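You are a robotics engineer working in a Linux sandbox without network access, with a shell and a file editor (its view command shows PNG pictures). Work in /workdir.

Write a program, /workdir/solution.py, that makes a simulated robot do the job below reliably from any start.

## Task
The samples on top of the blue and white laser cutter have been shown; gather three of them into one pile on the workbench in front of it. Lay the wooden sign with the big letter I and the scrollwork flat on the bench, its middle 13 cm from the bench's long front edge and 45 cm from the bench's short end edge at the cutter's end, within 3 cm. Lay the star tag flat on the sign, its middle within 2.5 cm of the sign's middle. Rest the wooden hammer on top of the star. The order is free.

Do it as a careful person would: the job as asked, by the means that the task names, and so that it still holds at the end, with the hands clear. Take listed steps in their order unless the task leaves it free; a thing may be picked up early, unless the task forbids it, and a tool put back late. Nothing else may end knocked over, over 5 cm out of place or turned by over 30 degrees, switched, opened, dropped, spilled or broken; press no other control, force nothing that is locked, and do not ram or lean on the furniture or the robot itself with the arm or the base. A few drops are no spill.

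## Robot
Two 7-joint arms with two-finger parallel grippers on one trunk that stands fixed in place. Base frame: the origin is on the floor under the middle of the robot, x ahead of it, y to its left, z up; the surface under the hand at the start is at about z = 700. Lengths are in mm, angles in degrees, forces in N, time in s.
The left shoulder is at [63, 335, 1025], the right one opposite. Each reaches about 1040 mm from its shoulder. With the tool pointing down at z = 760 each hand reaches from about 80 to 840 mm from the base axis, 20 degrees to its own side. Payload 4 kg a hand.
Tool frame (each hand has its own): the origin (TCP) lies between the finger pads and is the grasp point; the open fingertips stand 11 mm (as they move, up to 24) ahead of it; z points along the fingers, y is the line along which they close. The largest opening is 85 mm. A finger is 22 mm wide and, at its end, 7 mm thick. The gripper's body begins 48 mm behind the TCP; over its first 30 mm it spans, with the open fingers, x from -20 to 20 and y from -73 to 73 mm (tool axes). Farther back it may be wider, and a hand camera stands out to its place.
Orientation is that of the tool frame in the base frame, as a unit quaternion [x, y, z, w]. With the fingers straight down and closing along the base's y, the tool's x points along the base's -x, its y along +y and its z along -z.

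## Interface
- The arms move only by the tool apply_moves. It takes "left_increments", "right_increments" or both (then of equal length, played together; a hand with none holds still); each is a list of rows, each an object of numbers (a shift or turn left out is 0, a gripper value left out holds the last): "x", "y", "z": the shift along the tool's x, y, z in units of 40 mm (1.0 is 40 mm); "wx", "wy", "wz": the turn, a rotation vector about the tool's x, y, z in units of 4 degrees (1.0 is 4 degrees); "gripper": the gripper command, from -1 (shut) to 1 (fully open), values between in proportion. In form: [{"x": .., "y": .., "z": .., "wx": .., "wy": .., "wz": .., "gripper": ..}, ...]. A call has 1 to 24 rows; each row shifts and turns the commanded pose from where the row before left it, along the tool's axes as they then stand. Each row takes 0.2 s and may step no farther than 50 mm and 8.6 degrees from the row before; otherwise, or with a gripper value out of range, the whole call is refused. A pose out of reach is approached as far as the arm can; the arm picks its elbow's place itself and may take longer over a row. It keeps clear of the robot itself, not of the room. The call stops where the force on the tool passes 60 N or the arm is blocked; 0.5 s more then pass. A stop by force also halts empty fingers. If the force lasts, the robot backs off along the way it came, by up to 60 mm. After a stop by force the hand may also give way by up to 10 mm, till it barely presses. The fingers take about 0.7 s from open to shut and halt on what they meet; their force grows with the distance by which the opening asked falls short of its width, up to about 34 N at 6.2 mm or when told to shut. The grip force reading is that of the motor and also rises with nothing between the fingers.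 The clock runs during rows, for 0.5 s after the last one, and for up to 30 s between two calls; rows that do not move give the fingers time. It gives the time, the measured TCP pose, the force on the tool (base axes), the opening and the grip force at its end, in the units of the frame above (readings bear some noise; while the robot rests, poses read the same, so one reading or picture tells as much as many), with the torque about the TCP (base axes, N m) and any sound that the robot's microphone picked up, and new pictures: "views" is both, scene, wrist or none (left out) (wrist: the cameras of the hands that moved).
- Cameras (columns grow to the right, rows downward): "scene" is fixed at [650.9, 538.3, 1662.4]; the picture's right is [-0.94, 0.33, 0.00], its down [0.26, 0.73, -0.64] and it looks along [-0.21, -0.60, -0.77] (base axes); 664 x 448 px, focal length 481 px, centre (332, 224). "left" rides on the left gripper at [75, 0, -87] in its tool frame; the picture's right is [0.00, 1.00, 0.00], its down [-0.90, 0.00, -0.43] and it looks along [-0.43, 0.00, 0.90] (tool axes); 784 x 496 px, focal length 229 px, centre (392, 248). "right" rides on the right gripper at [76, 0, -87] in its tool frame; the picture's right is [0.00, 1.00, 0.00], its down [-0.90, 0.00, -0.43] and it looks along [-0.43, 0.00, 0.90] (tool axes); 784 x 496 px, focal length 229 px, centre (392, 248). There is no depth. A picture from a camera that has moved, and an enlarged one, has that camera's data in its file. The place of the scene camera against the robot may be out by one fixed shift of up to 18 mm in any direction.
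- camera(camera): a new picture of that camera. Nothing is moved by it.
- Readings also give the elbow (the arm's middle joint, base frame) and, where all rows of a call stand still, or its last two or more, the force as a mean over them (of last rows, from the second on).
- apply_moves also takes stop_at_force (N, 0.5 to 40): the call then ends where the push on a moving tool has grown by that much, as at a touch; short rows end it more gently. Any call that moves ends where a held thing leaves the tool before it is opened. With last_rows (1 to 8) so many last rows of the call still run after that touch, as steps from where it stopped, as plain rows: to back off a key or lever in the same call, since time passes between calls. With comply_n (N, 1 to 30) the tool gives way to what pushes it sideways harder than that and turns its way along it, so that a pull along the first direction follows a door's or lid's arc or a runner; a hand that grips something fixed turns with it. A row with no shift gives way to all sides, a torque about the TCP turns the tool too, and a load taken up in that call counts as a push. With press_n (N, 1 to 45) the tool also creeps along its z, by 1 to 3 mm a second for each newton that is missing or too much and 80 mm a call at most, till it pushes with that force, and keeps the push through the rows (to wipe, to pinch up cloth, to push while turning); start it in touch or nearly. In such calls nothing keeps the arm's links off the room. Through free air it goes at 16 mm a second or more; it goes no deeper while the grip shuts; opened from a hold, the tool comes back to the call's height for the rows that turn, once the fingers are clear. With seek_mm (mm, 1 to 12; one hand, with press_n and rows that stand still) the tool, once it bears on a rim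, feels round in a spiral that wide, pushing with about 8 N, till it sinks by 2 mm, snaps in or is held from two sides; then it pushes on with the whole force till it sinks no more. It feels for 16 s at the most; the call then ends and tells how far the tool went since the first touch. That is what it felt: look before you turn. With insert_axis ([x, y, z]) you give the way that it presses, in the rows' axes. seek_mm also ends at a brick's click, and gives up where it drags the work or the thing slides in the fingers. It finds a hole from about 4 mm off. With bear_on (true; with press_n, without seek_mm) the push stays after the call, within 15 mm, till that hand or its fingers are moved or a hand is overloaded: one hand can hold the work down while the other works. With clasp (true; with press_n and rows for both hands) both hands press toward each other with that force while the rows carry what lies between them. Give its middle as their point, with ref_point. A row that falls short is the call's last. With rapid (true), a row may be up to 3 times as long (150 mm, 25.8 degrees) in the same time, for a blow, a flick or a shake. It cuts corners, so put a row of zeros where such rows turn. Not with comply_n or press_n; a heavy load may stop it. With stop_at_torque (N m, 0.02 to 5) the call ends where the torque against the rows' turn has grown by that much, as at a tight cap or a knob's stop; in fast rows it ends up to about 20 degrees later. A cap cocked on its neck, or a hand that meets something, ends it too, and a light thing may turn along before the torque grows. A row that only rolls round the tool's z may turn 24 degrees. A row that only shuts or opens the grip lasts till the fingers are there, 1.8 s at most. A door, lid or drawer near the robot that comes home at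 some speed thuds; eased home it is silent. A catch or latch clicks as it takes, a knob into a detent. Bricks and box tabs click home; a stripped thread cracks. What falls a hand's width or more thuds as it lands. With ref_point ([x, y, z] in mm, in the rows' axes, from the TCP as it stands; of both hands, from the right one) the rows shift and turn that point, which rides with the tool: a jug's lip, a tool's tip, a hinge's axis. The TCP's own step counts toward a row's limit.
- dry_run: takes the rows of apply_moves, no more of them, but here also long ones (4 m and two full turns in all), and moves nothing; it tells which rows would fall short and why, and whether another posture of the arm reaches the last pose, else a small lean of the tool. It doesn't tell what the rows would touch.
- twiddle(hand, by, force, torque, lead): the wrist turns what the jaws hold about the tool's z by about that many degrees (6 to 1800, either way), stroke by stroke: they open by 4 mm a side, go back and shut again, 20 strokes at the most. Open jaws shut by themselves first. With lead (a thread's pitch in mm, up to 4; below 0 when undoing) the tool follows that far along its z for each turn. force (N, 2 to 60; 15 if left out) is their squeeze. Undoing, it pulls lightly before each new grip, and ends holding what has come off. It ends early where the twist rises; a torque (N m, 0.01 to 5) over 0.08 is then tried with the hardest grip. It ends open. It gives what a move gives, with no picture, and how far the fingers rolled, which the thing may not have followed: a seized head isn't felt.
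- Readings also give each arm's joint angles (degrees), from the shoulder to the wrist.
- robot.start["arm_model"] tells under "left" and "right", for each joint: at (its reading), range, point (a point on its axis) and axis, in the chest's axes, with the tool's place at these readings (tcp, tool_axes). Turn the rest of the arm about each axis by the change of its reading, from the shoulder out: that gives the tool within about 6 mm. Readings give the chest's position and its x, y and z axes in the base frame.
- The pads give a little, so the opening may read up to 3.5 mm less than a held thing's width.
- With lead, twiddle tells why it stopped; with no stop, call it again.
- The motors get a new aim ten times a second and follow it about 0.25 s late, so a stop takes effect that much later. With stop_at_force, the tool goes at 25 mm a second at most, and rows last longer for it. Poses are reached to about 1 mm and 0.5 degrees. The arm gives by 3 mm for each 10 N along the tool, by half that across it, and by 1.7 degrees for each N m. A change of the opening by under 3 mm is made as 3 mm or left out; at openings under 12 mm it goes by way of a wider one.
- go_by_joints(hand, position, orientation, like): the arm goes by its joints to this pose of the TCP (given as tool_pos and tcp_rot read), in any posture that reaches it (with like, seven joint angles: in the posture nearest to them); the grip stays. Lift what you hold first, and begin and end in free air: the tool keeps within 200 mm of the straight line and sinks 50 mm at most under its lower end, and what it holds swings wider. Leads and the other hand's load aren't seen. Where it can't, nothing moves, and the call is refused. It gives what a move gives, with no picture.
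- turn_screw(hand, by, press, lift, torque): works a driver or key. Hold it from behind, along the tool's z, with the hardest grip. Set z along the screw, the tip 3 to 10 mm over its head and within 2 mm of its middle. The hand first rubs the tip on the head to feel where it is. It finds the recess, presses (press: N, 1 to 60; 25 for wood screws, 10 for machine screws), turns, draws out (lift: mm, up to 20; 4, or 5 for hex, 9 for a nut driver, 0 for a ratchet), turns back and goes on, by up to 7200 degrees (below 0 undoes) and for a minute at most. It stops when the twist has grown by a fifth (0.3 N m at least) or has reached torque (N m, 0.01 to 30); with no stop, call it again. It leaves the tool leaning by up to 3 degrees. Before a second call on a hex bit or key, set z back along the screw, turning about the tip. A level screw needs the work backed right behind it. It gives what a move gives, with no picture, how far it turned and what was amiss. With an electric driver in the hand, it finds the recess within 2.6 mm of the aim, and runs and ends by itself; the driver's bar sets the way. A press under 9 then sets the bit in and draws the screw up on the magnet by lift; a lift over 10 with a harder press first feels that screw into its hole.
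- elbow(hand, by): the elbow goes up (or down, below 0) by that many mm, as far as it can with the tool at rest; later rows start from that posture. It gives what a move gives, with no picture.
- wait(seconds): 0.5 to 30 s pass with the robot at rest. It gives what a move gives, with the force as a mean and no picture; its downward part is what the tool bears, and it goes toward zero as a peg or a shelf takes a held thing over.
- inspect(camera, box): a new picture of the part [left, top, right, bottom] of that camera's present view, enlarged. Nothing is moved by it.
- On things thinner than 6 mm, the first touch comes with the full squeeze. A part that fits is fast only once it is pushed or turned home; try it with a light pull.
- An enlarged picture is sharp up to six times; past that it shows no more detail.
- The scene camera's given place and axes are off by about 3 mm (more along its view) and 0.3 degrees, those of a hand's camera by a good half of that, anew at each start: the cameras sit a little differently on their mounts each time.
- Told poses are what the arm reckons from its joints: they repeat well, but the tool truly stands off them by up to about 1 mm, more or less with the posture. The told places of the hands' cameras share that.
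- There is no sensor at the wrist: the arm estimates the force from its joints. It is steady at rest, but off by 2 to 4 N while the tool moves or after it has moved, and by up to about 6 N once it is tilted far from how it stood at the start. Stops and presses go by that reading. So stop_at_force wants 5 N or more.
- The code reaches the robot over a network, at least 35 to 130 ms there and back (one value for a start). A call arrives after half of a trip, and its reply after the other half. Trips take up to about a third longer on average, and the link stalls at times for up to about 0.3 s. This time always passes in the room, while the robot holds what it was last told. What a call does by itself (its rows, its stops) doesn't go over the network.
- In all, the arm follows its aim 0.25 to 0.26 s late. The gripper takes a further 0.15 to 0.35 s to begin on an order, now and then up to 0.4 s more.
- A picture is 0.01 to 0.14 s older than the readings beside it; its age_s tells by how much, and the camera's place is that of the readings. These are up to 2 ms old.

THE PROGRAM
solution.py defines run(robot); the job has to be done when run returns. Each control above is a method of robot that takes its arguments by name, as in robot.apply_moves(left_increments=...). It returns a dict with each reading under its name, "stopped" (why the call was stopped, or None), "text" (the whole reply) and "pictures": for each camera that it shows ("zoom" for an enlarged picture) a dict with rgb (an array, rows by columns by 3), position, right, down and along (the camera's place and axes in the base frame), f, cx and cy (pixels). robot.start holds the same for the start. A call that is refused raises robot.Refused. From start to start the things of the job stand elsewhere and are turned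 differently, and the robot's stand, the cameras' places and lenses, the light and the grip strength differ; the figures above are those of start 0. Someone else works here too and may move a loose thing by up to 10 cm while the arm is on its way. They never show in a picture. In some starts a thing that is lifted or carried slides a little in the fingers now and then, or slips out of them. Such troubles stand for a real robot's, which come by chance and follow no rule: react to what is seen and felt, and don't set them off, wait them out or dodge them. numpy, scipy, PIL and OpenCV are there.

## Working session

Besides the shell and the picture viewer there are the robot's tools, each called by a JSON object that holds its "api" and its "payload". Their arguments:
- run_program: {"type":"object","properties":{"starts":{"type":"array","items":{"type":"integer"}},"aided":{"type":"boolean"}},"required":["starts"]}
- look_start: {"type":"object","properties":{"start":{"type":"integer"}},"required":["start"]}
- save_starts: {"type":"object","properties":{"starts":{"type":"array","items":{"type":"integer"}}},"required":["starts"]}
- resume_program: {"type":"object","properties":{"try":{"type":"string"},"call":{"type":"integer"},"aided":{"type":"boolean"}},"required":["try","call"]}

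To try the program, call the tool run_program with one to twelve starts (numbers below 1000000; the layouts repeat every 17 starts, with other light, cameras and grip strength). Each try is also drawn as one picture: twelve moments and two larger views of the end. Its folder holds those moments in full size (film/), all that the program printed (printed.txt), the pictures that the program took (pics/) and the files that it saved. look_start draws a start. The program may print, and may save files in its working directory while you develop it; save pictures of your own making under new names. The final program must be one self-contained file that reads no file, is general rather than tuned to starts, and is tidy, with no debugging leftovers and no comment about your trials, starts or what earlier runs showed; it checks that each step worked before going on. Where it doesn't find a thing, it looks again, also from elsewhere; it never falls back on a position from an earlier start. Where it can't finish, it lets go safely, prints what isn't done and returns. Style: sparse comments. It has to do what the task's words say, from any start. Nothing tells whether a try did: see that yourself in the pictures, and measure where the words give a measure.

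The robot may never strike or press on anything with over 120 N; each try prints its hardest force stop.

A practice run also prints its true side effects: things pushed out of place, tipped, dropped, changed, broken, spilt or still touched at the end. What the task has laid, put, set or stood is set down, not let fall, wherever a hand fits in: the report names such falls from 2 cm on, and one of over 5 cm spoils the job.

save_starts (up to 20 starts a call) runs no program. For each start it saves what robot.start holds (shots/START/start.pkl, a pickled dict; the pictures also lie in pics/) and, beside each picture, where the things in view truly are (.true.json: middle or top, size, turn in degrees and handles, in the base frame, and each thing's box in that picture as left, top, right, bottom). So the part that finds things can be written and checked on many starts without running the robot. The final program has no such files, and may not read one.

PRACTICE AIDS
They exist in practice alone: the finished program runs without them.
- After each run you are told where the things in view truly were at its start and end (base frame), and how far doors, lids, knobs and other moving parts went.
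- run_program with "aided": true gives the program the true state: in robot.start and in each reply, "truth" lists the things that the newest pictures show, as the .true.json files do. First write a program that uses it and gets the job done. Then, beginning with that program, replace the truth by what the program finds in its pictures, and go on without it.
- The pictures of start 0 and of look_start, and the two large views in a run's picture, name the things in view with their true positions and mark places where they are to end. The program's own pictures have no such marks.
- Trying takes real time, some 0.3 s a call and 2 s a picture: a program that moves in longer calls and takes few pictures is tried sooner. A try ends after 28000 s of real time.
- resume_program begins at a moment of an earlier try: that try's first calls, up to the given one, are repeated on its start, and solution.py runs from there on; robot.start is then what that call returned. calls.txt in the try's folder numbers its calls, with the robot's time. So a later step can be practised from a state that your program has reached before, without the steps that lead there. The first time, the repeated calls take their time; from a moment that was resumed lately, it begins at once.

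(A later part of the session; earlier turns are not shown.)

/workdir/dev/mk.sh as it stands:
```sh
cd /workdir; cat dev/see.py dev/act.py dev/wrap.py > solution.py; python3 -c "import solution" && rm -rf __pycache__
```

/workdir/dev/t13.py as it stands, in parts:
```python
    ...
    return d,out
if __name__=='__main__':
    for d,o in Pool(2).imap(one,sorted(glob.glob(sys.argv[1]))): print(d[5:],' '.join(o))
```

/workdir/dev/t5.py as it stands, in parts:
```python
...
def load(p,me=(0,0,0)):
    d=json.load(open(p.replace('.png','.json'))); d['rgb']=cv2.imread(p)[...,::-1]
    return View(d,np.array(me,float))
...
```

```bash
cd /workdir && cat dev/act.py
```

```text
# ---------------------------------------------------------------- hands

OPEN = 85.0
SHOULDERS = {"left": np.array([63.0, 335.0, 1025.0]), "right": np.array([63.0, -335.0, 1025.0])}
CAMERA_IN_TOOL = np.array([75.0, 0.0, -87.0])
UPPER_ARM, FOREARM, WRIST_TO_TCP = 421.0, 314.0, 310.0
ELBOW_UP = [-25, 25, 0, 70, 0, 85, 25]
ROBOT_FRONT, ROBOT_PLATE_TOP = 185.0, 890.0
# Balls that enclose the hand: middle in the tool frame, and radius.
HAND_HULL = np.array([(0, 45, 0, 15), (0, -45, 0, 15), (0, 50, -63, 30), (0, -50, -63, 30),
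                      (75, 0, -87, 45), (0, 0, -170, 60), (0, 0, -310, 75)])


@dataclass(frozen=True)
class Pose:
    """The camera's side faces yaw; the fingers point down, by lean toward yaw and by roll to its left."""
    tcp: np.ndarray
    yaw: float
    lean: float = 0.0
    roll: float = 0.0

    @cached_property
    def axes(self):
        return Rotation.from_euler("ZYX", (self.yaw, -self.lean, 180 + self.roll), degrees=True).as_matrix()

    @property
    def wrist(self):
        return self.tcp - WRIST_TO_TCP * self.axes[:, 2]

    @property
    def hull(self):
        return self.tcp + HAND_HULL[:, :3] @ self.axes.T

    def shifted(self, shift):
        return replace(self, tcp=self.tcp + shift)

    def raised(self, rise):
        return self.shifted(rise * UP)

    def no_lower_than(self, z):
        return self.raised(max(0.0, z - self.tcp[2]))


def tip_length(opening):
    return np.sqrt(57 ** 2 - (opening / 2 - 5.5) ** 2) - 32.3


def tip_depth(pose, opening):
    """How far below the TCP the lowest corner of the fingertips is."""
    x, y, z = np.abs(pose.axes[2])
    return 11 * x + (opening / 2 + 7) * y + tip_length(opening) * z


class Hand:
    def __init__(self, robot, side):
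        self.robot, self.side, self.reply = robot, side, robot.start
        self.shoulder = SHOULDERS[side]
        self.rest = Pose(np.array([515.0, np.sign(self.shoulder[1]) * 545, 1080.0]), 0.0)
        error, quality = mount_error(robot.start["pictures"][side], self.pose.tcp, self.pose.axes)
        self.mount_error = error * (quality > 0.6)

    def reading(self, name):
        return np.asarray(self.reply[f"{self.side}_{name}"], float)

    @property
    def pose(self):
        yaw, pitch, roll = Rotation.from_quat(self.reading("tcp_rot")).as_euler("ZYX", degrees=True)
        return Pose(self.reading("tool_pos"), yaw, -pitch, wrap(roll - 180))

    @property
    def view(self):
        return View(self.reply["pictures"][self.side], self.mount_error)

    def reach(self, pose):
        return np.linalg.norm(pose.wrist - self.shoulder)

    def twist(self, pose):
        return wrap(pose.yaw - azimuth(pose.wrist - self.shoulder))

    def unwound_yaw(self, pose):
        """The yaw, counted so that the wrist never turns through its limit."""
        return azimuth(pose.wrist - self.shoulder) + self.twist(pose)

    @property
    def contorted(self):
        joints = self.reading("joint angles")
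        return abs(joints[0]) > 110 or abs(joints[2]) > 60

    def is_at(self, pose, within=6):
        turn = Rotation.from_matrix(self.pose.axes.T @ pose.axes).magnitude()
        return np.linalg.norm(self.pose.tcp - pose.tcp) < within and np.degrees(turn) < 3

    def waypoints(self, path, step=35, turn=6.5):
        states = [np.array([*p.tcp, self.unwound_yaw(p), p.lean, p.roll]) for p in [self.pose, *path]]
        poses = []
        for a, b in zip(states, states[1:]):
            count = max(np.linalg.norm(b[:3] - a[:3]) / step, np.linalg.norm(b[3:] - a[3:]) / turn)
            if count > 1e-3:
                poses += [Pose(s[:3], *s[3:]) for s in np.linspace(a, b, int(count) + 2)[1:]]
        return poses or [path[-1]]

    def rows(self, poses):
        rows = []
        for p, q in zip([self.pose, *poses], poses):
            shift = p.axes.T @ (q.tcp - p.tcp) / 40
            spin = Rotation.from_matrix(p.axes.T @ q.axes).as_rotvec(degrees=True) / 4
            rows.append(dict(zip(("x", "y", "z", "wx", "wy", "wz"), map(float, (*shift, *spin)))))
        return rows

    def play(self, rows, **options):
        self.reply = self.robot.apply_moves(**{f"{self.side}_increments": rows}, **options)
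        return not self.reply["stopped"]

    def move(self, *path, step=35, turn=6.5, **options):
        """Go through the poses; False if the hand was stopped or keeps falling short."""
        poses = self.waypoints(path, step, turn)
        for first in range(0, len(poses), 24):
            part = poses[first:first + 24]
            end = part[-1]
            for _ in range(5):
                if not self.play(self.rows(part), **options):
                    return False
                if self.is_at(end):
                    break
                part = self.waypoints([end], step, turn)[:24]
            else:
                return False
        return True

    def touch_down(self, pose):
        """Feel downward for a support; True if the hand ends at about this pose."""
        for force in (5, 7, 9):
            touched = not self.move(pose.raised(-10), step=2, stop_at_force=force)
            if not touched or self.pose.tcp[2] < pose.tcp[2] + 6:
                break
        return self.is_at(pose, 13)

    def swing_to_rest(self):
        """Go to the resting place by the joints, which leaves the elbow up."""
        orientation = Rotation.from_matrix(self.rest.axes).as_quat()
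        with suppress(self.robot.Refused):
            self.reply = self.robot.go_by_joints(hand=self.side, position=self.rest.tcp.tolist(),
                                                 orientation=orientation.tolist(), like=ELBOW_UP)

    def can_follow(self, path):
        rows = self.rows(self.waypoints(path, 400, 50))
        try:
            reply = self.robot.dry_run(**{f"{self.side}_increments": rows[:24]})
        except self.robot.Refused:
            return False
        return "fall short" not in reply["text"]

    def set_jaws(self, opening):
        self.play([{"gripper": opening / OPEN * 2 - 1}])

    def holds(self, grip):
        return abs(self.reading("gripper_width") - grip.width) < grip.leeway and self.reading("grasp_force") > 3

    def photograph(self, pose):
        """Settle on the pose and take a picture there."""
        self.play(self.rows(self.waypoints([pose])[:1]) + [{}], views="wrist")
        return self.view


# ---------------------------------------------------------------- grips

@dataclass(frozen=True)
class Grip:
    point: tuple    # middle of the fingertips on the thing
    turn: float     # the hand's yaw against the thing's
    width: float
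    leeway: float
    opening: float
    squeeze: float  # the opening asked for when holding
    rise: float     # from touching the ground to where the jaws close
    leans: tuple    # the best first
    rolls: tuple = (0,)
    cost: float = 0.0
    hover: float = 12.0  # how high it is carried over its support, allowing for its sag


ROLLS = (0, 6, -6, 12, -12)
GRIPS = {
    # Beside the long stem of the I, between the scrolls and the serif.
    SIGN: [Grip((57, 0.8), 0, 27, 5, 40, 20, -2, (15, 20, 25, 30, 35, 40, 45)),
           Grip((57, 0.8), 180, 27, 5, 40, 20, -2, (-10, -15), cost=3)],
    # Across the two notches behind a tip.
    STAR: [Grip(tuple(-10.5 * heading(turn)[:2]), turn, 80.5, 3.5, OPEN, 74, -2, (30, 25, 35), hover=19)
           for turn in range(0, 360, 72)],
    # The handle at the balance point, or else its end or the head.
    HAMMER: [Grip((25, 0), turn, 23, 5, 50, 0, 5, (0, 10, 20, 30), ROLLS, hover=17) for turn in (0, 180)]
    + [Grip((-60, 0), 0, 23, 5, 50, 0, 5, (10, 20, 30, 40), ROLLS, cost=6, hover=34)]
    + [Grip((81, 30), turn, 23, 6, 50, 0, 5, (10, 20, 30, 40), cost=5, hover=25) for turn in (90, 270)],
}
TURNING_GRIP = Grip((81, 30), 270, 23, 6, 50, 0, 5, (55,))


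def grasp_pose(seen, grip, lean, roll=0.0):
    """Where the open fingertips touch the ground beside the thing."""
    pose = Pose(seen.place_of((*grip.point, 0)), azimuth(seen.axes @ heading(grip.turn)), lean, roll)
    tcp = pose.tcp - tip_length(grip.width) * pose.axes[:, 2]
    ground = pose.tcp[2] - seen.shape.thickness
    return replace(pose, tcp=at_height(tcp, ground + tip_depth(pose, grip.opening)))


def turning_path(seen):
    """Poses that roll the hammer over the thin end of its head till it is past upright."""
    pose = grasp_pose(seen, TURNING_GRIP, TURNING_GRIP.leans[0]).raised(TURNING_GRIP.rise + 5)
    pivot, axis = seen.place_of((0, -50, -3)), heading(pose.yaw + 90)
    return [Pose(pivot + Rotation.from_rotvec(angle * axis, degrees=True).apply(pose.tcp - pivot),
                 pose.yaw, pose.lean - angle) for angle in np.linspace(0, 115, 6)]


def footing_cost(seen, grip):
    """Fingertips must not come down on a red control, and had better not on another sample."""
    forward = seen.axes @ heading(grip.turn)
    tips = [seen.place_of((*grip.point, 0)) - 9 * forward + side * (grip.opening / 2 + 5) * np.cross(UP, forward)
            for side in (1, -1)]
    grid = plane_grid(np.min(tips, axis=0) - 35, np.max(tips, axis=0) + 35, seen.middle[2], 2.5)
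    distance = np.min([np.linalg.norm(grid - tip, axis=2) for tip in tips], axis=0)
    colours, beside = seen.view.colours(grid), seen.view.shows(grid) & (seen.gap_to(grid) > 3)
    red, green, blue = np.moveaxis(colours, 2, 0)
    control = beside & (red > 100) & (red > 2.2 * green) & (green < 1.5 * blue + 10)
    nearness = 1 - distance[control].min(initial=35) / 35
    return 20 * nearness ** 2 + 4 * (beside & like(colours, seen.colour))[distance < 6].mean()


def free_side(seen):
    """The direction away from the samples that lie against this one."""
    grid = plane_grid(seen.middle - 120, seen.middle + 120, seen.middle[2], 3.0)
    gap, offset = seen.gap_to(grid), grid - seen.middle
    crowd = like(seen.view.colours(grid), seen.colour) & seen.view.shows(grid) & (gap > 5) & (gap < 25)
    push = -(offset[crowd] / (np.linalg.norm(offset[crowd], axis=1) * gap[crowd])[:, None]).sum(0)
    return push / max(np.linalg.norm(push), 1.0)


@dataclass
class Plan:
    hand: Hand
    grip: Grip
    lean: float
    roll: float
    target: Sighting
    beside: np.ndarray  # from the target to where the thing is brought down

    def pick_pose(self, seen):
        return grasp_pose(seen, self.grip, self.lean, self.roll)

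    def check_pose(self, seen):
        """Just over the grasp, set back so that the camera sees half of the thing."""
        pose = self.pick_pose(seen)
        forward = heading(pose.yaw)
        pose = pose.shifted(-forward * max(0.0, (pose.tcp - seen.middle) @ forward + 20))
        return pose.raised(28 + seen.shape.thickness)

    @property
    def place_pose(self):
        return grasp_pose(self.target, self.grip, self.lean).raised(self.grip.rise + 2)


# ---------------------------------------------------------------- the job

class Job:
    MAX_STEPS, MAX_TURNINGS = 30, 6
    # How well a shape must fit a picture; the hammer's plain outline is the easiest to mistake.
    SURE = 0.6
    FOUND = {SIGN: 0.42, STAR: 0.42, HAMMER: 0.55}
    RECOGNISED = {SIGN: 0.35, STAR: 0.35, HAMMER: 0.45}

    def __init__(self, robot):
        self.hands = [Hand(robot, side) for side in SHOULDERS]
        self.active = self.hands[0]
        self.bench, self.top = None, NOMINAL_BENCH_Z + CUTTER_HEIGHT
        self.known, self.lost_at, self.doubted = {}, {}, {}
        self.set_down, self.slipped = set(), set()
        self.misses, self.stops, self.turnings = Counter(), 0, 0

    # -- getting about

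    @property
    def bench_z(self):
        return self.top - CUTTER_HEIGHT

    def over_cutter(self, point):
        return self.bench.coordinates(point)[0] > self.bench.cutter_front

    def ground_under(self, point):
        return at_height(point, self.top if self.over_cutter(point) else self.bench_z)

    def in_lane(self, pose):
        """Whether the hand is down between the robot and the cutter."""
        return pose.tcp[2] < self.top + 40 and not self.over_cutter(pose.tcp)

    def room(self, pose):
        """The gap between the hand and the cutter or the robot's stand."""
        balls = pose.hull
        to_cutter = np.maximum(self.bench.cutter_front - self.bench.coordinates(balls)[0], balls[:, 2] - self.top)
        to_robot = np.maximum(balls[:, 0] - ROBOT_FRONT, balls[:, 2] - ROBOT_PLATE_TOP)
        return (np.minimum(to_cutter, to_robot) - HAND_HULL[:, 3]).min()

    def strain(self, hand, pose):
        """How awkward a pose is for an arm; infinite if it is out of reach or too near an obstacle."""
        reach, twist = hand.reach(pose), abs(hand.twist(pose))
        room = self.room(pose) if pose.tcp[2] < self.top + 40 else np.inf
        if not 290 < reach < 722 or twist > 150 or room < 0:
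            return np.inf
        # With the upper arm near upright, the arm tends to swing round into a contorted posture.
        upright = max(0, FOREARM + 80 - np.linalg.norm(pose.wrist - hand.shoulder - UPPER_ARM * UP))
        return (max(0, reach - 680) / 15 + max(0, 370 - reach) / 20 + upright / 20 + (twist / 120) ** 2
                + max(0, 40 - room) / 20)

    def lane_mouth(self, pose, load=None):
        """The pose over the lane, as far out from the robot as the hand and its load can pass the cutter."""
        depth = (self.bench.coordinates(pose.hull)[0] + HAND_HULL[:, 3]).max()
        if load:
            depth = max(depth, self.bench.coordinates(load.middle)[0] + load.shape.radius)
        return pose.shifted((self.bench.cutter_front - 30 - depth) * self.bench.inward)

    def route(self, hand, pose):
        """The way of an empty hand."""
        ends = hand.pose, pose
        if all(map(self.in_lane, ends)):
            level = max(self.bench_z + 90, *(end.tcp[2] for end in ends))
            direct = [*(end.no_lower_than(level) for end in ends), pose]
            if all(self.room(way) > 5 and hand.reach(way) > 255 for way in hand.waypoints(direct)):
                return direct
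        above = [self.lane_mouth(replace(end, lean=0.0, roll=0.0)) if self.in_lane(end) else end for end in ends]
        return [*(end.no_lower_than(self.top + 70) for end in above), pose]

    def travel(self, hand, pose):
        arrived = hand.move(*self.route(hand, pose))
        if hand.reply["stopped"]:
            self.stops += 1
            if self.stops > 2:
                raise Unfinished(f"the {hand.side} arm keeps being stopped: {hand.reply['stopped']}")
        return arrived

    def park(self, hand):
        if hand.is_at(hand.rest) and not hand.contorted:
            return
        if not self.travel(hand, hand.rest) and hand.pose.tcp[2] < self.top + 60:
            raise Unfinished(f"the {hand.side} arm cannot be withdrawn")
        hand.swing_to_rest()

    def choose(self, options):
        """A cheap one of (cost, hand, path, result) that the arm can follow, with the other arm parked."""
        options = [option for option in options if np.isfinite(option[0])]
< truncated lines 350-520 >
... = [self.goal + shift * self.bench.along for shift in (230, -230, 340, 450)]
            return [(lying(spot, yaw), aside_cost(lying(spot, yaw))) for spot in spots for yaw in yaws
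                    if all(apart(spot, seen.middle) > (60 if other is shape else shape.radius + other.radius)
                           for other, seen in self.known.items())]
        if shape is SIGN:
            overhangs = [min(overhang(lying(self.goal, yaw)), 10) for yaw in yaws]
            return [(lying(self.goal - over * self.bench.inward, yaw), over / 5) for yaw, over in zip(yaws, overhangs)]
        if shape is STAR:
            return [(lying(at_height(self.known[SIGN].middle, self.bench_z + 3), yaw), 0.0) for yaw in yaws]
        star = self.known[STAR]
        return [(lying(at_height(star.middle, self.bench_z + 6), star.yaw + turn, (15, 0, 0)),
                 abs(wrap(turn - 36, 72)) / 12) for turn in yaws]

    def blocker(self, shape):
        """The uppermost later thing that lies on this one or on the pile's place."""
        mine = self.known[shape]
        for seen in reversed(self.covers(shape)):
            on_it = mine.gap_to(seen.place_of(seen.shape.rim)).min() < 2 and seen.middle[2] > mine.middle[2] - 20
            if not self.over_cutter(seen.middle) and (
                    on_it or apart(seen.middle, self.goal) < seen.shape.radius + SIGN.radius + 10):
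                return seen.shape
        return None

    # -- moving a thing

    def descents(self, seen):
        """Where to bring a thing down, each with a cost: beside the pile, so that a slip cannot land on it."""
        if not self.over_cutter(seen.middle):
            return [(np.zeros(3), 0.0)]
        side = np.copysign(1, self.bench.coordinates(seen.middle)[1] - FROM_END_EDGE)
        clear = seen.shape.radius + (50 if seen.shape is SIGN else SIGN.radius)
        return [(side * share * clear * self.bench.along, cost) for share, cost in ((1, 0.0), (0.65, 2.0), (0, 8.0))]

    def carry_route(self, seen, plan):
        """From the grasp to just over the target, clear of the robot and the cutter and low over the bench."""
        def mid_lane(pose, middle):
            cutter = self.bench.point(self.bench.cutter_front, FROM_END_EDGE)[0]
            x = np.clip(middle[0], ROBOT_FRONT + seen.shape.radius + 45, cutter - seen.shape.radius - 30)
            return pose.shifted((x - middle[0], 0, 0))

        tops = [other.middle[2] for other in self.known.values()
                if other.shape is not seen.shape and not self.over_cutter(other.middle)]
        start, end = plan.pick_pose(seen), plan.place_pose
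        low = end.raised(plan.grip.hover + max([plan.target.base, *tops]) - plan.target.base)
        if self.over_cutter(seen.middle):
            lifted = start.raised(50)
            via = self.lane_mouth(end, plan.target).shifted(plan.beside).no_lower_than(lifted.tcp[2])
        else:
            lifted = start.raised(plan.grip.rise + plan.grip.hover + 2).no_lower_than(low.tcp[2])
            via = mid_lane(lifted, seen.middle)
        return [lifted, via, mid_lane(low, plan.target.middle).shifted(plan.beside), low]

    def plan(self, seen, targets):
        def end_cost(hand, pose, beside):
            return (self.strain(hand, pose) + self.strain(hand, pose.shifted(beside))) / 2

        options = []
        for hand, grip in product(self.hands, GRIPS[seen.shape]):
            fixed = grip.cost + footing_cost(seen, grip) + self.misses[hand, grip]
            for rank, lean in enumerate(grip.leans):
                ends = [(cost + extra + end_cost(hand, grasp_pose(target, grip, lean), beside), target, beside)
                        for (target, cost), (beside, extra) in product(targets, self.descents(seen))]
                for roll in grip.rolls:
                    pick = grasp_pose(seen, grip, lean, roll)
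                    start = fixed + 0.6 * rank + abs(roll) / 4 + self.strain(hand, pick.raised(35))
                    for end, target, beside in ends if np.isfinite(start) else ():
                        plan = Plan(hand, grip, lean, roll, target, beside)
                        cost = start + end + abs(wrap(target.yaw - seen.yaw)) / 200
                        options.append((cost, hand, lambda plan=plan: self.whole_route(seen, plan), plan))
        return self.choose(options)

    def whole_route(self, seen, plan):
        return [*self.route(plan.hand, plan.check_pose(seen)), plan.pick_pose(seen),
                *self.carry_route(seen, plan), plan.place_pose]

    def pick(self, plan, seen):
        """Feel for the ground beside the thing and close the jaws; True if they hold it."""
        hand, grip, pose = plan.hand, plan.grip, plan.pick_pose(seen)
        hand.set_jaws(grip.opening)
        if not hand.move(pose.raised(22 + seen.shape.thickness)):
            return False
        if hand.move(pose.raised(12), stop_at_force=8):
            hand.move(pose.raised(12))
        if not hand.touch_down(pose):
            return False
        hand.move(hand.pose.raised(grip.rise))
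        hand.set_jaws(grip.squeeze)
        return hand.holds(grip)

    def carry(self, plan, seen, away):
        """Slide the thing free and take it over its target; False if it did not get there."""
        hand = plan.hand
        freed = hand.pose.shifted(6 * away + UP * max(1, 1 - plan.grip.rise))
        lifted, *onward = self.carry_route(seen, plan)
        return (hand.move(freed, step=4) and hand.move(lifted.shifted(6 * away), step=10) and hand.holds(plan.grip)
                and hand.move(*onward, step=28) and hand.holds(plan.grip))

    def put_down(self, plan):
        """Lower the thing; True if it has come to rest on its target."""
        hand, pose = plan.hand, plan.place_pose
        hand.move(pose.raised(plan.grip.hover))
        if not hand.touch_down(pose):
            return False
        hand.move(hand.pose.raised(0.8))
        return True

    def let_go(self, hand, grip):
        hand.set_jaws(grip.opening)
        hand.move(hand.pose.raised(30), step=15)
        hand.set_jaws(OPEN)

    def take(self, plan, earlier):
        """Go to the thing, check how it lies and grip it; gives that last sighting, or None if it is not held."""
        shape, hand, pose = earlier.shape, plan.hand, plan.check_pose(earlier)
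        if not self.travel(hand, pose.raised(30)):
            self.misses[hand, plan.grip] += 1
            self.park(hand)
            return None
        seen = hand.move(pose, stop_at_force=12) and self.confirm(hand.photograph(pose), earlier)
        if not seen or (plan.grip is TURNING_GRIP and seen.face != earlier.face):
            self.misses[hand, plan.grip] += 0.5
            self.forget(shape, earlier.middle)
            return None
        self.set_down.discard(shape)
        if not self.pick(plan, seen):
            self.misses[hand, plan.grip] += 1
            self.let_go(hand, plan.grip)
            self.forget(shape, seen.middle)
            return None
        return seen

    def transfer(self, shape, aside):
        """One attempt at moving a thing; what came of it is left in known and set_down."""
        earlier = self.known[shape]
        plan = self.plan(earlier, self.targets(shape, aside))
        if plan is None:
            self.misses[shape] += 1
            if self.misses[shape] > 4:
                raise Unfinished(f"no arm can take the {shape.name} where it lies")
            if not self.over_cutter(earlier.middle):
                self.draw_within_reach(earlier)
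            self.park(self.active)
            self.forget(shape, earlier.middle)
            return
        hand, seen = plan.hand, self.take(plan, earlier)
        if not seen:
            return
        placed = self.carry(plan, seen, free_side(earlier)) and self.put_down(plan)
        if placed:
            self.known[shape] = plan.target
            self.set_down.add(shape)
        else:
            self.slipped.add(shape)
            self.forget(shape, hand.pose.tcp)
            if hand.holds(plan.grip):
                self.lower_and_release(hand)
        self.let_go(hand, plan.grip)
        if placed:
            self.review(plan.target.middle)

    def lower_and_release(self, hand):
        """Set whatever the hand holds down where it is."""
        pose = hand.pose
        if hand.reading("gripper_width") < OPEN - 2 and hand.reading("grasp_force") > 3:
            hand.move(replace(pose, tcp=at_height(pose.tcp, self.bench_z)), step=5, stop_at_force=6)
        hand.set_jaws(min(OPEN, float(hand.reading("gripper_width")) + 15))

    # -- after a fall

    def clearance(self, point):
        """How far a point of the bench is from its edges, the cutter and the pile."""
        depth, length = self.bench.coordinates(point)
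        return min(depth, length, self.bench.cutter_front - depth, apart(point, self.goal) - SIGN.radius)

    def push(self, strokes, pressing):
        """Move shut fingertips along one of the strokes (start, shift, cost), if pressing then on what lies there."""
        def route(hand, path):
            return self.route(hand, path[0]) + path[1:]

        options = []
        for (start, shift, cost), yaw, lean in product(strokes, range(0, 360, 30), range(-30, 31, 15)):
            pose = Pose(start, yaw, lean)
            pose = replace(pose, tcp=at_height(start - tip_length(0) * pose.axes[:, 2], start[2] + tip_depth(pose, 0)))
            path = [pose.raised(75), pose, pose.shifted(shift)]
            options += [(cost + abs(lean) / 20 + max(self.strain(hand, way) for way in path), hand,
                         partial(route, hand, path), path) for hand in self.hands]
        path = self.choose(options)
        if not path or not self.travel(self.active, path[0]):
            return
        hand, (_, start, end) = self.active, path
        hand.set_jaws(0)
        if not pressing:
            hand.move(start, end, step=5, stop_at_force=8)
        elif hand.move(start.raised(15), stop_at_force=12) and hand.touch_down(start):
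            hand.move(hand.pose.shifted(end.tcp - start.tcp), step=8, press_n=6)
        hand.move(hand.pose.raised(75))
        hand.set_jaws(OPEN)

    def draw_within_reach(self, seen):
        """Slide a thing that no arm can grip along the bench, to where one can."""
        def cost(shift):
            moved = replace(seen, middle=seen.middle + shift)
            strain = min(self.strain(hand, grasp_pose(moved, grip, lean).raised(35))
                         for hand, grip in product(self.hands, GRIPS[seen.shape]) for lean in grip.leans)
            return min(strain, 10) + max(0, 120 - self.clearance(moved.middle)) / 10 + np.linalg.norm(shift) / 100

        shifts = [length * heading(angle) for length in (70, 140) for angle in range(0, 360, 30)]
        shifts = sorted((shift for shift in shifts if self.bench.coordinates(seen.middle + shift)[0] > 60), key=cost)
        self.push([(seen.place_of((20, 0, 0)), shift, cost(shift)) for shift in shifts[:5]], pressing=True)

    def find_standing_hammer(self, view):
        """Take a closer look at a dark patch; if it is the hammer on its edge, tip it over where there is room."""
        patch = dark_patch(view, self.bench)
        if patch is None:
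            return None
        view = self.look(patch.mean(0), 260)
        standing = view and standing_hammer(view, self.bench)
        if standing:
            head, normal = standing
            self.push([(at_height(head - 60 * way, self.bench_z + 40), 80 * way,
                        max(0, 80 - self.clearance(head + HAMMER_HEAD_LENGTH * way)) / 10)
                       for way in (normal, -normal)], pressing=False)
            view = self.look(patch.mean(0), 260)
        return view and self.search(view, HAMMER)

    def needs_turning(self, shape):
        """Whether it is the hammer and a fall has left it face down."""
        seen = self.known[shape]
        return (shape is HAMMER and shape in self.slipped and seen.face < 0 and not self.over_cutter(seen.middle)
                and self.turnings < self.MAX_TURNINGS)

    def turning_cost(self, hand, seen):
        """How awkward it is to turn the hammer over where it lies; infinite if it has no room to land."""
        if self.clearance(seen.place_of((25, -100, 0))) < 80 or self.clearance(seen.middle) < 50:
            return np.inf
        return max(self.strain(hand, pose) for pose in turning_path(seen))

    def turn_over(self):
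        """One attempt at bringing the hammer face up, or first to where there is room for that."""
        def route(plan):
            return [*self.route(plan.hand, plan.check_pose(earlier)), plan.pick_pose(earlier), *turning_path(earlier)]

        earlier = self.known[HAMMER]
        plans = [Plan(hand, TURNING_GRIP, TURNING_GRIP.leans[0], 0, earlier, np.zeros(3)) for hand in self.hands]
        plan = self.choose([(self.turning_cost(plan.hand, earlier), plan.hand, partial(route, plan), plan)
                            for plan in plans])
        if plan is None:
            self.transfer(HAMMER, aside=True)
        elif seen := self.take(plan, earlier):
            plan.hand.move(*turning_path(seen), step=10, turn=5)
            plan.hand.set_jaws(OPEN)
            plan.hand.move(plan.hand.pose.raised(40), step=15)
            self.forget(HAMMER, seen.place_of((0, -100, 0)))
        self.turnings += 1

    # -- the whole

    def work(self):
        views = self.measure_room()
        for shape in reversed(PILE):
            found = [seen for seen in (self.search(view, shape) for view in views) if seen]
            if found:
                self.known[shape] = max(found, key=lambda seen: seen.quality * seen.shown)
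        for _ in range(self.MAX_STEPS):
            shape = next((shape for shape in PILE if not self.in_place(shape)), None)
            if shape is None:
                return
            for part in reversed(PILE):
                if part in self.lost_at or (part is shape and part not in self.known):
                    self.find(part)
            if shape not in self.known:
                raise Unfinished(f"the {shape.name} was not found")
            if self.needs_turning(shape):
                self.turn_over()
            else:
                blocker = self.blocker(shape)
                self.transfer(blocker or shape, aside=blocker is not None)
        raise Unfinished("too many attempts")

    def withdraw(self):
        for hand in self.hands:
            if hand.reading("gripper_width") < OPEN - 2:
                self.lower_and_release(hand)
            self.park(hand)


def run(robot):
    job = Job(robot)
    for stage in (job.work, job.withdraw):
        try:
            stage()
        except (Unfinished, robot.Refused) as reason:
            print(f"Stopped: {reason}")
    missing = [shape.name for shape in PILE if not job.in_place(shape)]
    print(f"Not done: {', '.join(missing)} not in place." if missing else "The pile is complete.")
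```

```bash
cd /workdir && sed -n 345,525p dev/act.py
```

```text
        hand.swing_to_rest()

    def choose(self, options):
        """A cheap one of (cost, hand, path, result) that the arm can follow, with the other arm parked."""
        options = [option for option in options if np.isfinite(option[0])]
        options.sort(key=lambda option: option[0] + 1.5 * (option[1] is not self.active))
        for hand in dict.fromkeys(option[1] for option in options):
            for other in self.hands:
                if other is not hand or other.contorted:
                    self.park(other)
            self.active = hand
            own = [option for option in options if option[1] is hand]
            for rank in np.unique(np.geomspace(1, len(own), 20).round().astype(int)):
                _, _, path, result = own[rank - 1]
                if hand.can_follow(path()):
                    return result
        return None

    # -- looking

    def look(self, spot, distance=250, unlike=None):
        """A picture of the spot from above, if any arm gets there; from another side than the view unlike."""
        options = []
        for hand, yaw, lean in product(self.hands, range(-120, 121, 15), (10, 20, 30, 40)):
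            pose = Pose(spot, yaw, lean)
            pose = pose.shifted(-pose.axes @ (CAMERA_IN_TOOL + (0, 0, distance)))
            cost = self.strain(hand, pose) + lean / 20 + abs(wrap(yaw - hand.pose.yaw)) / 90
            if unlike is not None:
                cost += 5 * max(0.0, unlike.axes[:, 0] @ pose.axes[:, 1] - 0.4)
            if pose.tcp[2] > self.ground_under(pose.tcp)[2] + 60:
                options.append((cost, hand, lambda hand=hand, pose=pose: self.route(hand, pose), pose))
        pose = self.choose(options)
        return self.active.photograph(pose) if pose and self.travel(self.active, pose) else None

    def measure_room(self):
        """Find the bench's edges and the cutter's height; gives the pictures taken of the cutter's top."""
        views = [hand.view for hand in self.hands]
        for hand in reversed(self.hands):
            hand.swing_to_rest()
        for x, y, yaw in (400, 300, 0), (420, 150, -90), (400, 350, 90), (450, 450, -45):
            if not self.bench_from(views):
                pose = Pose(np.array([x, y, 1200.0]), yaw, 10)
                self.park(self.hands[1])
                self.travel(self.hands[0], pose)
                views = [self.hands[0].photograph(pose)]
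        self.bench = self.bench_from(views)
        if self.bench is None:
            raise Unfinished("the bench's edges were not found")
        middle = at_height(self.bench.point(self.bench.cutter_front + 160, FROM_END_EDGE), self.top)
        pair = [self.look(middle + shift * self.bench.along, 320) for shift in (-130, 130)]
        if None in pair:
            raise Unfinished("the cutter's top cannot be looked at")
        self.top = surface_height(*pair, middle - (130, 250, 0), middle + (130, 250, 0),
                                  self.top + np.arange(-60, 61, 5)) - 4
        self.bench = self.bench_from(views) or self.bench
        return pair

    def bench_from(self, views):
        found = [bench for bench in (measure_bench(view, self.bench_z) for view in views) if bench]
        if found and apart(found[0].corner, found[-1].corner) < 25:
            return replace(found[0], corner=np.mean([bench.corner for bench in found], axis=0),
                           bare_depth=np.mean([bench.bare_depth for bench in found]))
        return found[0] if found else None

    def covers(self, shape):
        return [self.known[later] for later in PILE[PILE.index(shape) + 1:] if later in self.known]

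    def search(self, view, shape):
        """The thing, wherever the picture shows most of it on the cutter or on the bench."""
        found = []
        for level, reach in (self.top, (220, 350)), (self.bench_z, (200, 350)):
            on_top = level == self.top
            depth = self.bench.cutter_front + 180 if on_top else self.bench.cutter_front / 2
            centre = self.bench.point(depth, self.bench.coordinates(view.eye)[1])
            if view.eye[2] > level + 120:
                found.append(detect(view, shape, centre, level, reach, self.covers(shape)))
        found = [seen for seen in found if seen.quality > self.FOUND[shape] and seen.shown > 0.7]
        return max(found, key=lambda seen: seen.quality * seen.shown, default=None)

    def recognise(self, view, expected):
        """The thing, if the picture shows it at or near where it is expected."""
        shape, covers = expected.shape, self.covers(expected.shape)
        same = refine(view, refine(view, expected, covers), covers)
        near = detect(view, shape, expected.middle, expected.base, 30, covers)
        seen = near if near.quality * near.shown > same.quality * same.shown + 0.05 else same
        return seen if seen.quality > self.RECOGNISED[shape] and seen.shown > 0.45 else None

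    def confirm(self, view, earlier):
        """The thing as a close picture shows it, or None if it does not lie as it was seen earlier."""
        shape, seen = earlier.shape, self.recognise(view, earlier)
        if seen and apart(seen.middle, earlier.middle) < 15:
            turn = seen.yaw - earlier.yaw
            if abs(wrap(turn, shape.period)) < 12:
                return replace(seen, axes=about_z(wrap(turn, shape.period) - turn) @ seen.axes)
        # If it was clearly found there again after the last doubt, the close picture is at fault.
        again = shape in self.doubted and apart(self.doubted.pop(shape), earlier.middle) < 8
        if again and earlier.quality > self.SURE:
            return earlier
        self.doubted[shape] = earlier.middle
        return None

    def forget(self, shape, place):
        self.known.pop(shape, None)
        self.set_down.discard(shape)
        self.lost_at[shape] = place

    def find(self, shape):
        """Look where the thing last was, then over the cutter's top and the bench, then from other sides."""
        front = self.bench.cutter_front
        spots = [self.ground_under(self.bench.point(depth, FROM_END_EDGE + shift))
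                 for depth in (front + 150, front + 270, front / 2) for shift in (0, -250, 250)]
        if shape in self.lost_at:
            last = self.ground_under(self.lost_at.pop(shape))
            spots = [last] + sorted(spots, key=lambda spot: apart(spot, last))
        views = {}
        for distance, (index, spot) in product((260, 330), enumerate(spots)):
            view = views[index] = self.look(spot, distance, views.get(index))
            seen = view and self.search(view, shape)
            if view and not seen and shape is HAMMER:
                seen = self.find_standing_hammer(view)
            if seen:
                self.known[shape] = seen
                return

    def review(self, spot):
        """Look again at the things near a spot on the bench; those not seen there count as lost."""
        pending = [shape for shape in reversed(PILE)
                   if shape in self.known and apart(self.known[shape].middle, spot) < 120]
        view = None
        for _ in range(3):
            view = pending and self.look(at_height(spot, self.bench_z), 230, view)
            for shape in list(pending) if view else ():
                seen = self.recognise(view, self.known[shape])
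                if seen:
                    self.known[shape] = seen
                    pending.remove(shape)
        for shape in pending:
            self.forget(shape, self.known[shape].middle)

    # -- what goes where

    @property
    def goal(self):
        return at_height(self.bench.point(FROM_FRONT_EDGE, FROM_END_EDGE), self.bench_z)

    def in_place(self, shape):
        """Whether the thing and those under it were set down and seen where they belong."""
        pile = PILE[:PILE.index(shape) + 1]
        if not all(part in self.known and part in self.set_down for part in pile):
            return False
        seen = self.known[shape]
        if shape is SIGN:
            return apart(seen.middle, self.goal) < 17
        if shape is STAR:
            return self.in_place(SIGN) and apart(seen.middle, self.known[SIGN].middle) < 12
        balanced = apart(seen.place_of((22, 0, 0)), self.known[STAR].middle) < 25
        return self.in_place(STAR) and balanced and not self.needs_turning(shape)

    def targets(self, shape, aside):
        """The poses in which the thing may be set down, each with a cost."""
        def lying(place, yaw, anchor=(0, 0, 0)):
            axes = about_z(yaw) * (1, self.known[shape].face, 1)
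            return Sighting(shape, place + shape.thickness * UP - axes @ anchor, axes)

        def overhang(target):
            depth = self.bench.coordinates(target.place_of(shape.rim))[0]
            return max(0.0, depth.max() + 10 - self.bench.bare_depth)

        def aside_cost(target):
            if self.needs_turning(shape):
                return min(20, *(self.turning_cost(hand, target) for hand in self.hands))
            return overhang(target) / 5

        yaws = range(0, 360, 12)
        if aside:
            spots = [self.goal + shift * self.bench.along for shift in (230, -230, 340, 450)]
            return [(lying(spot, yaw), aside_cost(lying(spot, yaw))) for spot in spots for yaw in yaws
                    if all(apart(spot, seen.middle) > (60 if other is shape else shape.radius + other.radius)
                           for other, seen in self.known.items())]
        if shape is SIGN:
            overhangs = [min(overhang(lying(self.goal, yaw)), 10) for yaw in yaws]
```

```bash
cd /workdir && ls runs | tail -30; ls dev; ls runs/041_start12 runs/041_start12/pics | head -60; cat dev/wrap.py
```

```text
029_start46
030_start10
031_start59
032_start59
032_start69
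033_start71
033_start72
033_start73
033_start74
033_start75
033_start76
033_start77
033_start78
033_start79
033_start80
033_start81
033_start82
034_start77
035_start21
036_start29
037_start10
038_start0
038_start12
038_start9
039_start12
040_start12
041_start12
041_start4
041_start7
041_start9
act.py
act_before_hover.py
act_v1.py
act_v2.py
act_v3.py
base.py
cur.py
drag.py
ev.sh
exp1.py
exp2.py
exp3.py
exp4.py
exp5.py
exp6.py
exp7.py
exp8.py
exp9.py
final_v1.py
final_v2.py
final_v3.py
flip.py
geo.py
mk.sh
mont.py
prog.py
res12.py
res77.py
see.py
see_v1.py
see_v2.py
see_v3.py
sheet.py
t1.py
t10.py
t11.py
t12.py
t13.py
t14.py
t15.py
t16.py
t17.py
t18.py
t19.py
t2.py
t3.py
t4.py
t5.py
t6.py
t7.py
t8.py
t9.py
wrap.py
runs/041_start12:
calls.txt
events.txt
film
film.png
log.json
pics
printed.txt
solution.py
trace.txt

runs/041_start12/pics:
000_left.json
000_left.png
000_right.json
000_right.png
000_scene.json
000_scene.png
007_left.json
007_left.png
011_left.json
011_left.png
016_left.json
016_left.png
042_left.json
042_left.png
061_left.json
061_left.png
066_left.json
066_left.png
069_left.json
069_left.png
074_left.json
074_left.png
078_left.json
078_left.png
083_left.json
083_left.png
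086_left.json
086_left.png
091_left.json
091_left.png
095_left.json
095_left.png
102_right.json
102_right.png
106_right.json
106_right.png
111_right.json
111_right.png
114_right.json
114_right.png
119_right.json
119_right.png
122_right.json
122_right.png
127_right.json
127_right.png
130_right.json
130_right.png


# ================================================================ practice logging (not part of the program)
import json as _json, traceback as _tb
_S = dict(n=0, truth={}, t=0, log=[])
class _Proxy:
    def __init__(s, r):
        s._r = r; s.start = r.start; s.Refused = r.Refused; s._note('start', {}, r.start)
    def _note(s, name, k, rep):
        tr = rep.get('truth')
        if tr:
            for t in (tr['things'] if isinstance(tr, dict) else tr):
                for key in ('sign', 'star', 'hammer'):
                    if t['name'] in ('monogram sign', 'star tag', 'wooden hammer') and key in t['name']: _S['truth'][key] = (t['centre'], t['yaw'], t['tilt'], _S['n'])
        _S['t'] = rep.get('t', _S['t'])
        if rep.get('pictures'): _S['log'].append(dict(n=_S['n'], cams=list(rep['pictures']), truth=dict(_S['truth'])))
        if name in ('apply_moves','go_by_joints','elbow'):
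            h = 'left' if 'left_increments' in k or k.get('hand') == 'left' else 'right'
            _S.setdefault('tr', []).append('%d %.1f %s p%s q%s w%.1f g%.1f F%s %s' % (_S['n'], rep['t'], h[0], rep[h+'_tool_pos'], np.round(rep[h+'_joint angles']).astype(int), rep[h+'_gripper_width'], rep[h+'_grasp_force'], rep[h+'_wrist_force'], (rep['stopped'] or '')[:90]))
        if rep.get('stopped') and 'stop_at_force' not in k: _p('  STOP', rep['stopped'][:150])
        if name == 'dry_run' and 'fall short' in rep['text']: _p('  dry:', rep['text'][:160].replace('\n', ' '))
    def __getattr__(s, name):
        f = getattr(s._r, name)
        def g(**k):
            _S['n'] += 1
            try: rep = f(**k)
            except s.Refused as e:
                _p('  REFUSED', name, str(e)[:200]); raise
            s._note(name, k, rep); return rep
        return g
_OUT = []
def _p(*a): _OUT.append(' '.join(map(str, ('%3d %5.1f' % (_S['n'], _S['t']), *a))))
def _d(s):
    if not s: return 'None'
    o = '%s %s yaw %.1f f%d q %.2f/%.2f' % (s.shape.name, s.middle.round(1), s.yaw, np.sign(np.linalg.det(s.axes)), s.quality, s.shown)
    t = _S['truth'].get(s.shape.name)
    return o + (' T %s %s %s' % t[:3] if t and t[3] == _S['n'] else '')
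def _hs(h): return 'p %s w %.1f g %.1f F %s' % (h.pose.tcp.round(1), h.reading('gripper_width'), h.reading('grasp_force'), h.reading('wrist_force'))
_ORIG = {}
def _hook(cls, name, show):
    f = _ORIG[name] = getattr(cls, name)
    def g(*a, **k):
        r = f(*a, **k); _p(name, show(r, *a, **k)); return r
    setattr(cls, name, g)
_hook(Job, 'measure_room', lambda r, j: 'top %.1f goal %s front %.0f bare %.0f mounts %s' % (j.top, j.goal.round(1), j.bench.cutter_front, j.bench.bare_depth, [h.mount_error.round(1) for h in j.hands]))
_hook(Job, 'look', lambda r, j, spot, *a, **k: '%s %s yaw %.0f lean %.0f' % (spot.round(), j.active.side, j.active.pose.yaw, j.active.pose.lean))
_hook(Job, 'search', lambda r, j, v, s: s.name + ': ' + _d(r))
_hook(Job, 'recognise', lambda r, j, v, e: _d(r) + (' d %s' % (r.middle - e.middle).round(1) if r else ' ' + e.shape.name))
_hook(Job, 'plan', lambda r, j, s, t: r and '%s %s turn %d lean %d roll %d pickyaw %.0f placeyaw %.0f target %s by %.0f' % (s.shape.name, r.hand.side, r.grip.turn, r.lean, r.roll, r.pick_pose(s).yaw, r.place_pose.yaw, r.target.middle.round(1), r.beside[1]))
_hook(Job, 'pick', lambda r, j, p, s: '%s %s off %s' % (r, _hs(p.hand), (p.hand.pose.tcp - p.pick_pose(s).tcp).round(1)))
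_hook(Job, 'carry', lambda r, j, p, *a: '%s %s' % (r, _hs(p.hand)))
_hook(Job, 'put_down', lambda r, j, p: '%s %s off %s' % (r, _hs(p.hand), (p.hand.pose.tcp - p.place_pose.tcp).round(1)))
_hook(Job, 'turn_over', lambda r, j: _hs(j.active))
_hook(Job, 'push', lambda r, j, s, pressing: '%s %s yaw %.0f lean %.0f %s' % ([(a.round(), b.round(), round(float(c),1)) for a,b,c in s[:2]], j.active.side, j.active.pose.yaw, j.active.pose.lean, _hs(j.active)))
_hook(Hand, 'swing_to_rest', lambda r, h: '%s q %s' % (h.side, h.reading('joint angles').round()))
np.set_printoptions(suppress=True)
_choose = Job.choose
def _ch(j, options):
    best = {}
    for o in options:
        if o[0] < best.get(o[1].side, (1e9,))[0]: best[o[1].side] = o
    _p('  options', [(k, round(float(o[0]), 1), (o[3].grip.turn, o[3].lean) if isinstance(o[3], Plan) else (o[3][0].yaw, o[3][0].lean) if isinstance(o[3], list) else (o[3].yaw, o[3].lean)) for k, o in best.items()])
    return _choose(j, options)
Job.choose = _ch
_run = run
def run(robot):
    try: _run(_Proxy(robot))
    except Exception: print('CRASH', _tb.format_exc()[-500:])
    _json.dump(_S['log'], open('log.json', 'w')); open('events.txt', 'w').write('\n'.join(_OUT) + '\n'); open('trace.txt', 'w').write('\n'.join(_S.get('tr', [])))
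```

```bash
cd /workdir && cat > dev/t20.py <<'EOF'
import sys, json, glob, os, re
sys.dont_write_bytecode=True
import numpy as np, cv2
src=open('dev/see.py').read()+open('dev/act.py').read()
import types
S=types.ModuleType('S'); sys.modules['S']=S; exec(compile(src,'S','exec'),S.__dict__)
from PIL import Image
def pic(p):
    j=json.load(open(p.replace('.png','.json'))); j['rgb']=np.array(Image.open(p).convert('RGB')); return j
if __name__=='__main__':
    print(open('runs/041_start12/pics/007_left.json').read())
    print(open('runs/041_start12/pics/000_left.json').read())
    print(open('runs/041_start12/calls.txt').read()[:1500])
EOF
python3 dev/t20.py; head -30 runs/041_start12/events.txt; cat dev/t13.py; ls shots | head -100 | tr '\n' ' '
```

```text
{"position": [631.0, 226.2, 1266.1], "right": [0.003, -1.0, -0.0006], "down": [-0.9643, -0.003, 0.2649], "along": [-0.2649, -0.0002, -0.9643], "f": 228.7, "cx": 392.0, "cy": 248.0, "age_s": 0.042}
{"position": [254.6, 181.6, 1280.9], "right": [0.0047, 1.0, 0.001], "down": [0.9017, -0.0046, 0.4324], "along": [0.4324, -0.0012, -0.9017], "f": 228.7, "cx": 392.0, "cy": 248.0, "age_s": 0.034}
1 6.8 s go_by_joints
2 13.9 s go_by_joints
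3 14.5 s dry_run
4 17.9 s apply_moves
5 19.6 s apply_moves
6 19.8 s dry_run
7 22.0 s apply_moves
8 23.1 s apply_moves
9 28.9 s dry_run
10 30.7 s apply_moves
11 32.6 s apply_moves
12 33.6 s apply_moves
13 35.4 s apply_moves
14 36.6 s apply_moves
15 37.7 s apply_moves
16 38.6 s apply_moves
17 41.5 s apply_moves
18 42.4 s apply_moves
19 44.5 s apply_moves
20 45.5 s apply_moves
21 47.3 s apply_moves
22 53.2 s apply_moves
23 56.2 s apply_moves
24 57.1 s apply_moves
25 60.2 s apply_moves
26 61.0 s apply_moves
27 62.3 s apply_moves
28 63.5 s apply_moves
29 65.1 s apply_moves
30 65.3 s dry_run
31 68.3 s apply_moves
32 69.3 s apply_moves
33 70.0 s dry_run
34 71.8 s apply_moves
35 73.8 s apply_moves
36 76.9 s apply_moves
37 80.2 s apply_moves
38 82.6 s apply_moves
39 83.9 s apply_moves
40 85.6 s apply_moves
41 91.0 s apply_moves
42 92.4 s apply_moves
43 93.3 s go_by_joints
44 93.5 s dry_run
45 98.7 s apply_moves
46 99.7 s apply_moves
47 100.6 s dry_run
48 103.9 s apply_moves
49 105.7 s apply_moves
50 106.7 s apply_moves
51 107.2 s dry_run
52 109.8 s apply_moves
53 110.9 s apply_moves
54 111.7 s dry_run
55 114.3 s apply_moves
56 116.2 s apply_moves
57 117.2 s apply_moves
58 117.7 s dry_run
59 120.0 s apply_moves
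60 121.0 s apply_moves
61 121.8 s dry_run
62 124.0 s apply_moves
63 125.8 s apply_moves
64 126.9 s apply_moves
65 127.4 s dry_run
66 129.6 s apply_moves
67 130.7 s apply_moves
68 131.6 s dry_run
69 133.8 s apply_moves
70 135.6 s apply_m
  1   6.8 swing_to_rest right q [-23.  27.   4.  65.  -2.  88.  27.]
  2  13.9 swing_to_rest left q [-24.  27.   3.  65.  -1.  88.  27.]
  2  13.9   options [('left', 0.5, (0, 10)), ('right', 1.8, (15, 30))]
  5  19.6 look [687. 226. 950.] left yaw 0 lean 10
  5  19.6   options [('left', 1.1, (0, 20)), ('right', 1.1, (0, 20))]
  8  23.1 look [685. -34. 950.] left yaw -0 lean 20
  8  23.1 measure_room top 959.0 goal [311.7  90.7 709. ] front 341 bare 231 mounts [array([0.5, 0.4, 1.4]), array([ 1.1, -0.1,  2.7])]
  8  23.1 search hammer: None
  8  23.1 search hammer: hammer [749.8 280.4 974.9] yaw -13.8 f1 q 0.83/0.77 T [752.0, 285.0, 959.0] -13.0 0
  8  23.1 search star: None
  8  23.1 search star: star [ 592.6 -213.6  961.8] yaw 66.2 f1 q 0.70/1.00 T [601.0, -224.0, 951.0] -90.0 0
  8  23.1 search sign: sign [653.1  91.8 961. ] yaw -0.5 f1 q 0.56/1.00 T [656.0, 87.0, 951.0] -90.0 0
  8  23.1 search sign: sign [654.5  84.5 960.5] yaw -0.6 f1 q 0.57/1.00 T [656.0, 87.0, 951.0] -90.0 0
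  8  23.1   options [('left', 0.3, (0, 15)), ('right', 3.1, (0, 30))]
  9  23.1 plan sign left turn 0 lean 15 roll 0 pickyaw -1 placeyaw -36 target [ 309.9 -139.3  712. ] by -155
 12  33.6 recognise sign [655.9  87.8 957.9] yaw -0.4 f1 q 0.38/0.80 T [656.0, 87.0, 951.0] -90.0 0 d [ 1.4  3.3 -2.6]
 19  44.5 pick True p [706.9  87.7 976.8] w 27.6 g 35.4 F [ 0.4 -1.4  3.6] off [ 0.3 -0.6 -2.9]
 23  56.2 carry True p [ 350.4 -167.5  745.6] w 26.0 g 21.4 F [-0.2 -1.7  0.4]
 26  61.0 put_down True p [ 350.8 -168.5  727.4] w 26.0 g 20.9 F [-0.1 -0.3 -0.4] off [-0.6 -0.  -6.5]
 29  65.1   options [('left', 1.2, (-90, 10)), ('right', 3.0, (-90, 10))]
 32  69.3 look [ 310. -139.  709.] left yaw -90 lean 10
 32  69.3 recognise sign [ 304.7 -135.   711.9] yaw -33.0 f-1 q 0.43/1.00 T [304.0, -138.0, 701.0] -123.0 0 d [-5.2  4.3 -0.1]
 32  69.3 plan None
 32  69.3   options [('left', 0.8, (300, 0)), ('right', 1.5, (30, -15))]
 40  85.6 push [(array([ 322., -146.,  712.]), array([70.,  0.,  0.]), 0.8), (array([ 322., -146.,  712.]), array([ 61., -35.,   0.]), 0.8)] left yaw -60 lean -0 p [ 390.4 -146.7  799.4] w 85.1 g 0.1 F [-0.6 -0.1  0.9]
 43  93.3 swing_to_rest left q [-25.  27.   1.  65.  -0.  88.  25.]
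 43  93.3   options [('left', 1.6, (-90, 10)), ('right', 3.0, (-90, 10))]
 46  99.7 look [ 305. -135.  709.] left yaw -90 lean 10
 46  99.7 search sign: sign [ 351.5 -137.   711.9] yaw -31.3 f-1 q 0.49/1.00 T [353.0, -140.0, 701.0] -121.0 0
 46  99.7   options [('left', 3.3, (0, 15)), ('right', 3.5, (0, 15))]
# what the close pictures (taken just before each grip) show, per try
import sys, json, glob, numpy as np
sys.path.insert(0,'/workdir'); sys.dont_write_bytecode=True
from multiprocessing import Pool
from PIL import Image
from solution import *
cv2.setNumThreads(1)
def one(d):
    out=[]; calls=[l.split() for l in open(d+'/calls.txt')]
    for p in sorted(glob.glob(d+'/pics/*t.json'))[2:]:
        j=json.load(open(p)); z=j['position'][2]; level=952 if z>1040 else 702
        if z-level>200: continue
        j['rgb']=np.array(Image.open(p[:-4]+'png').convert('RGB')); v=View(j)
        c=v.eye+v.axes[:,2]*(level-z)/v.axes[2,2]
        s=max((detect(v,sh,c,level,70) for sh in PILE),key=lambda s:s.quality*s.shown*(1.3 if s.shape is not SIGN else 1))
        out.append('%s%s(%d,%d)'%(s.shape.name if s.quality>.35 else '?','^' if level>900 else '_',*s.middle[:2]))
    return d,out
if __name__=='__main__':
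    for d,o in Pool(2).imap(one,sorted(glob.glob(sys.argv[1]))): print(d[5:],' '.join(o))
0 1 10 11 12 13 14 15 16 2 3 4 5 6 7 8 9 
```

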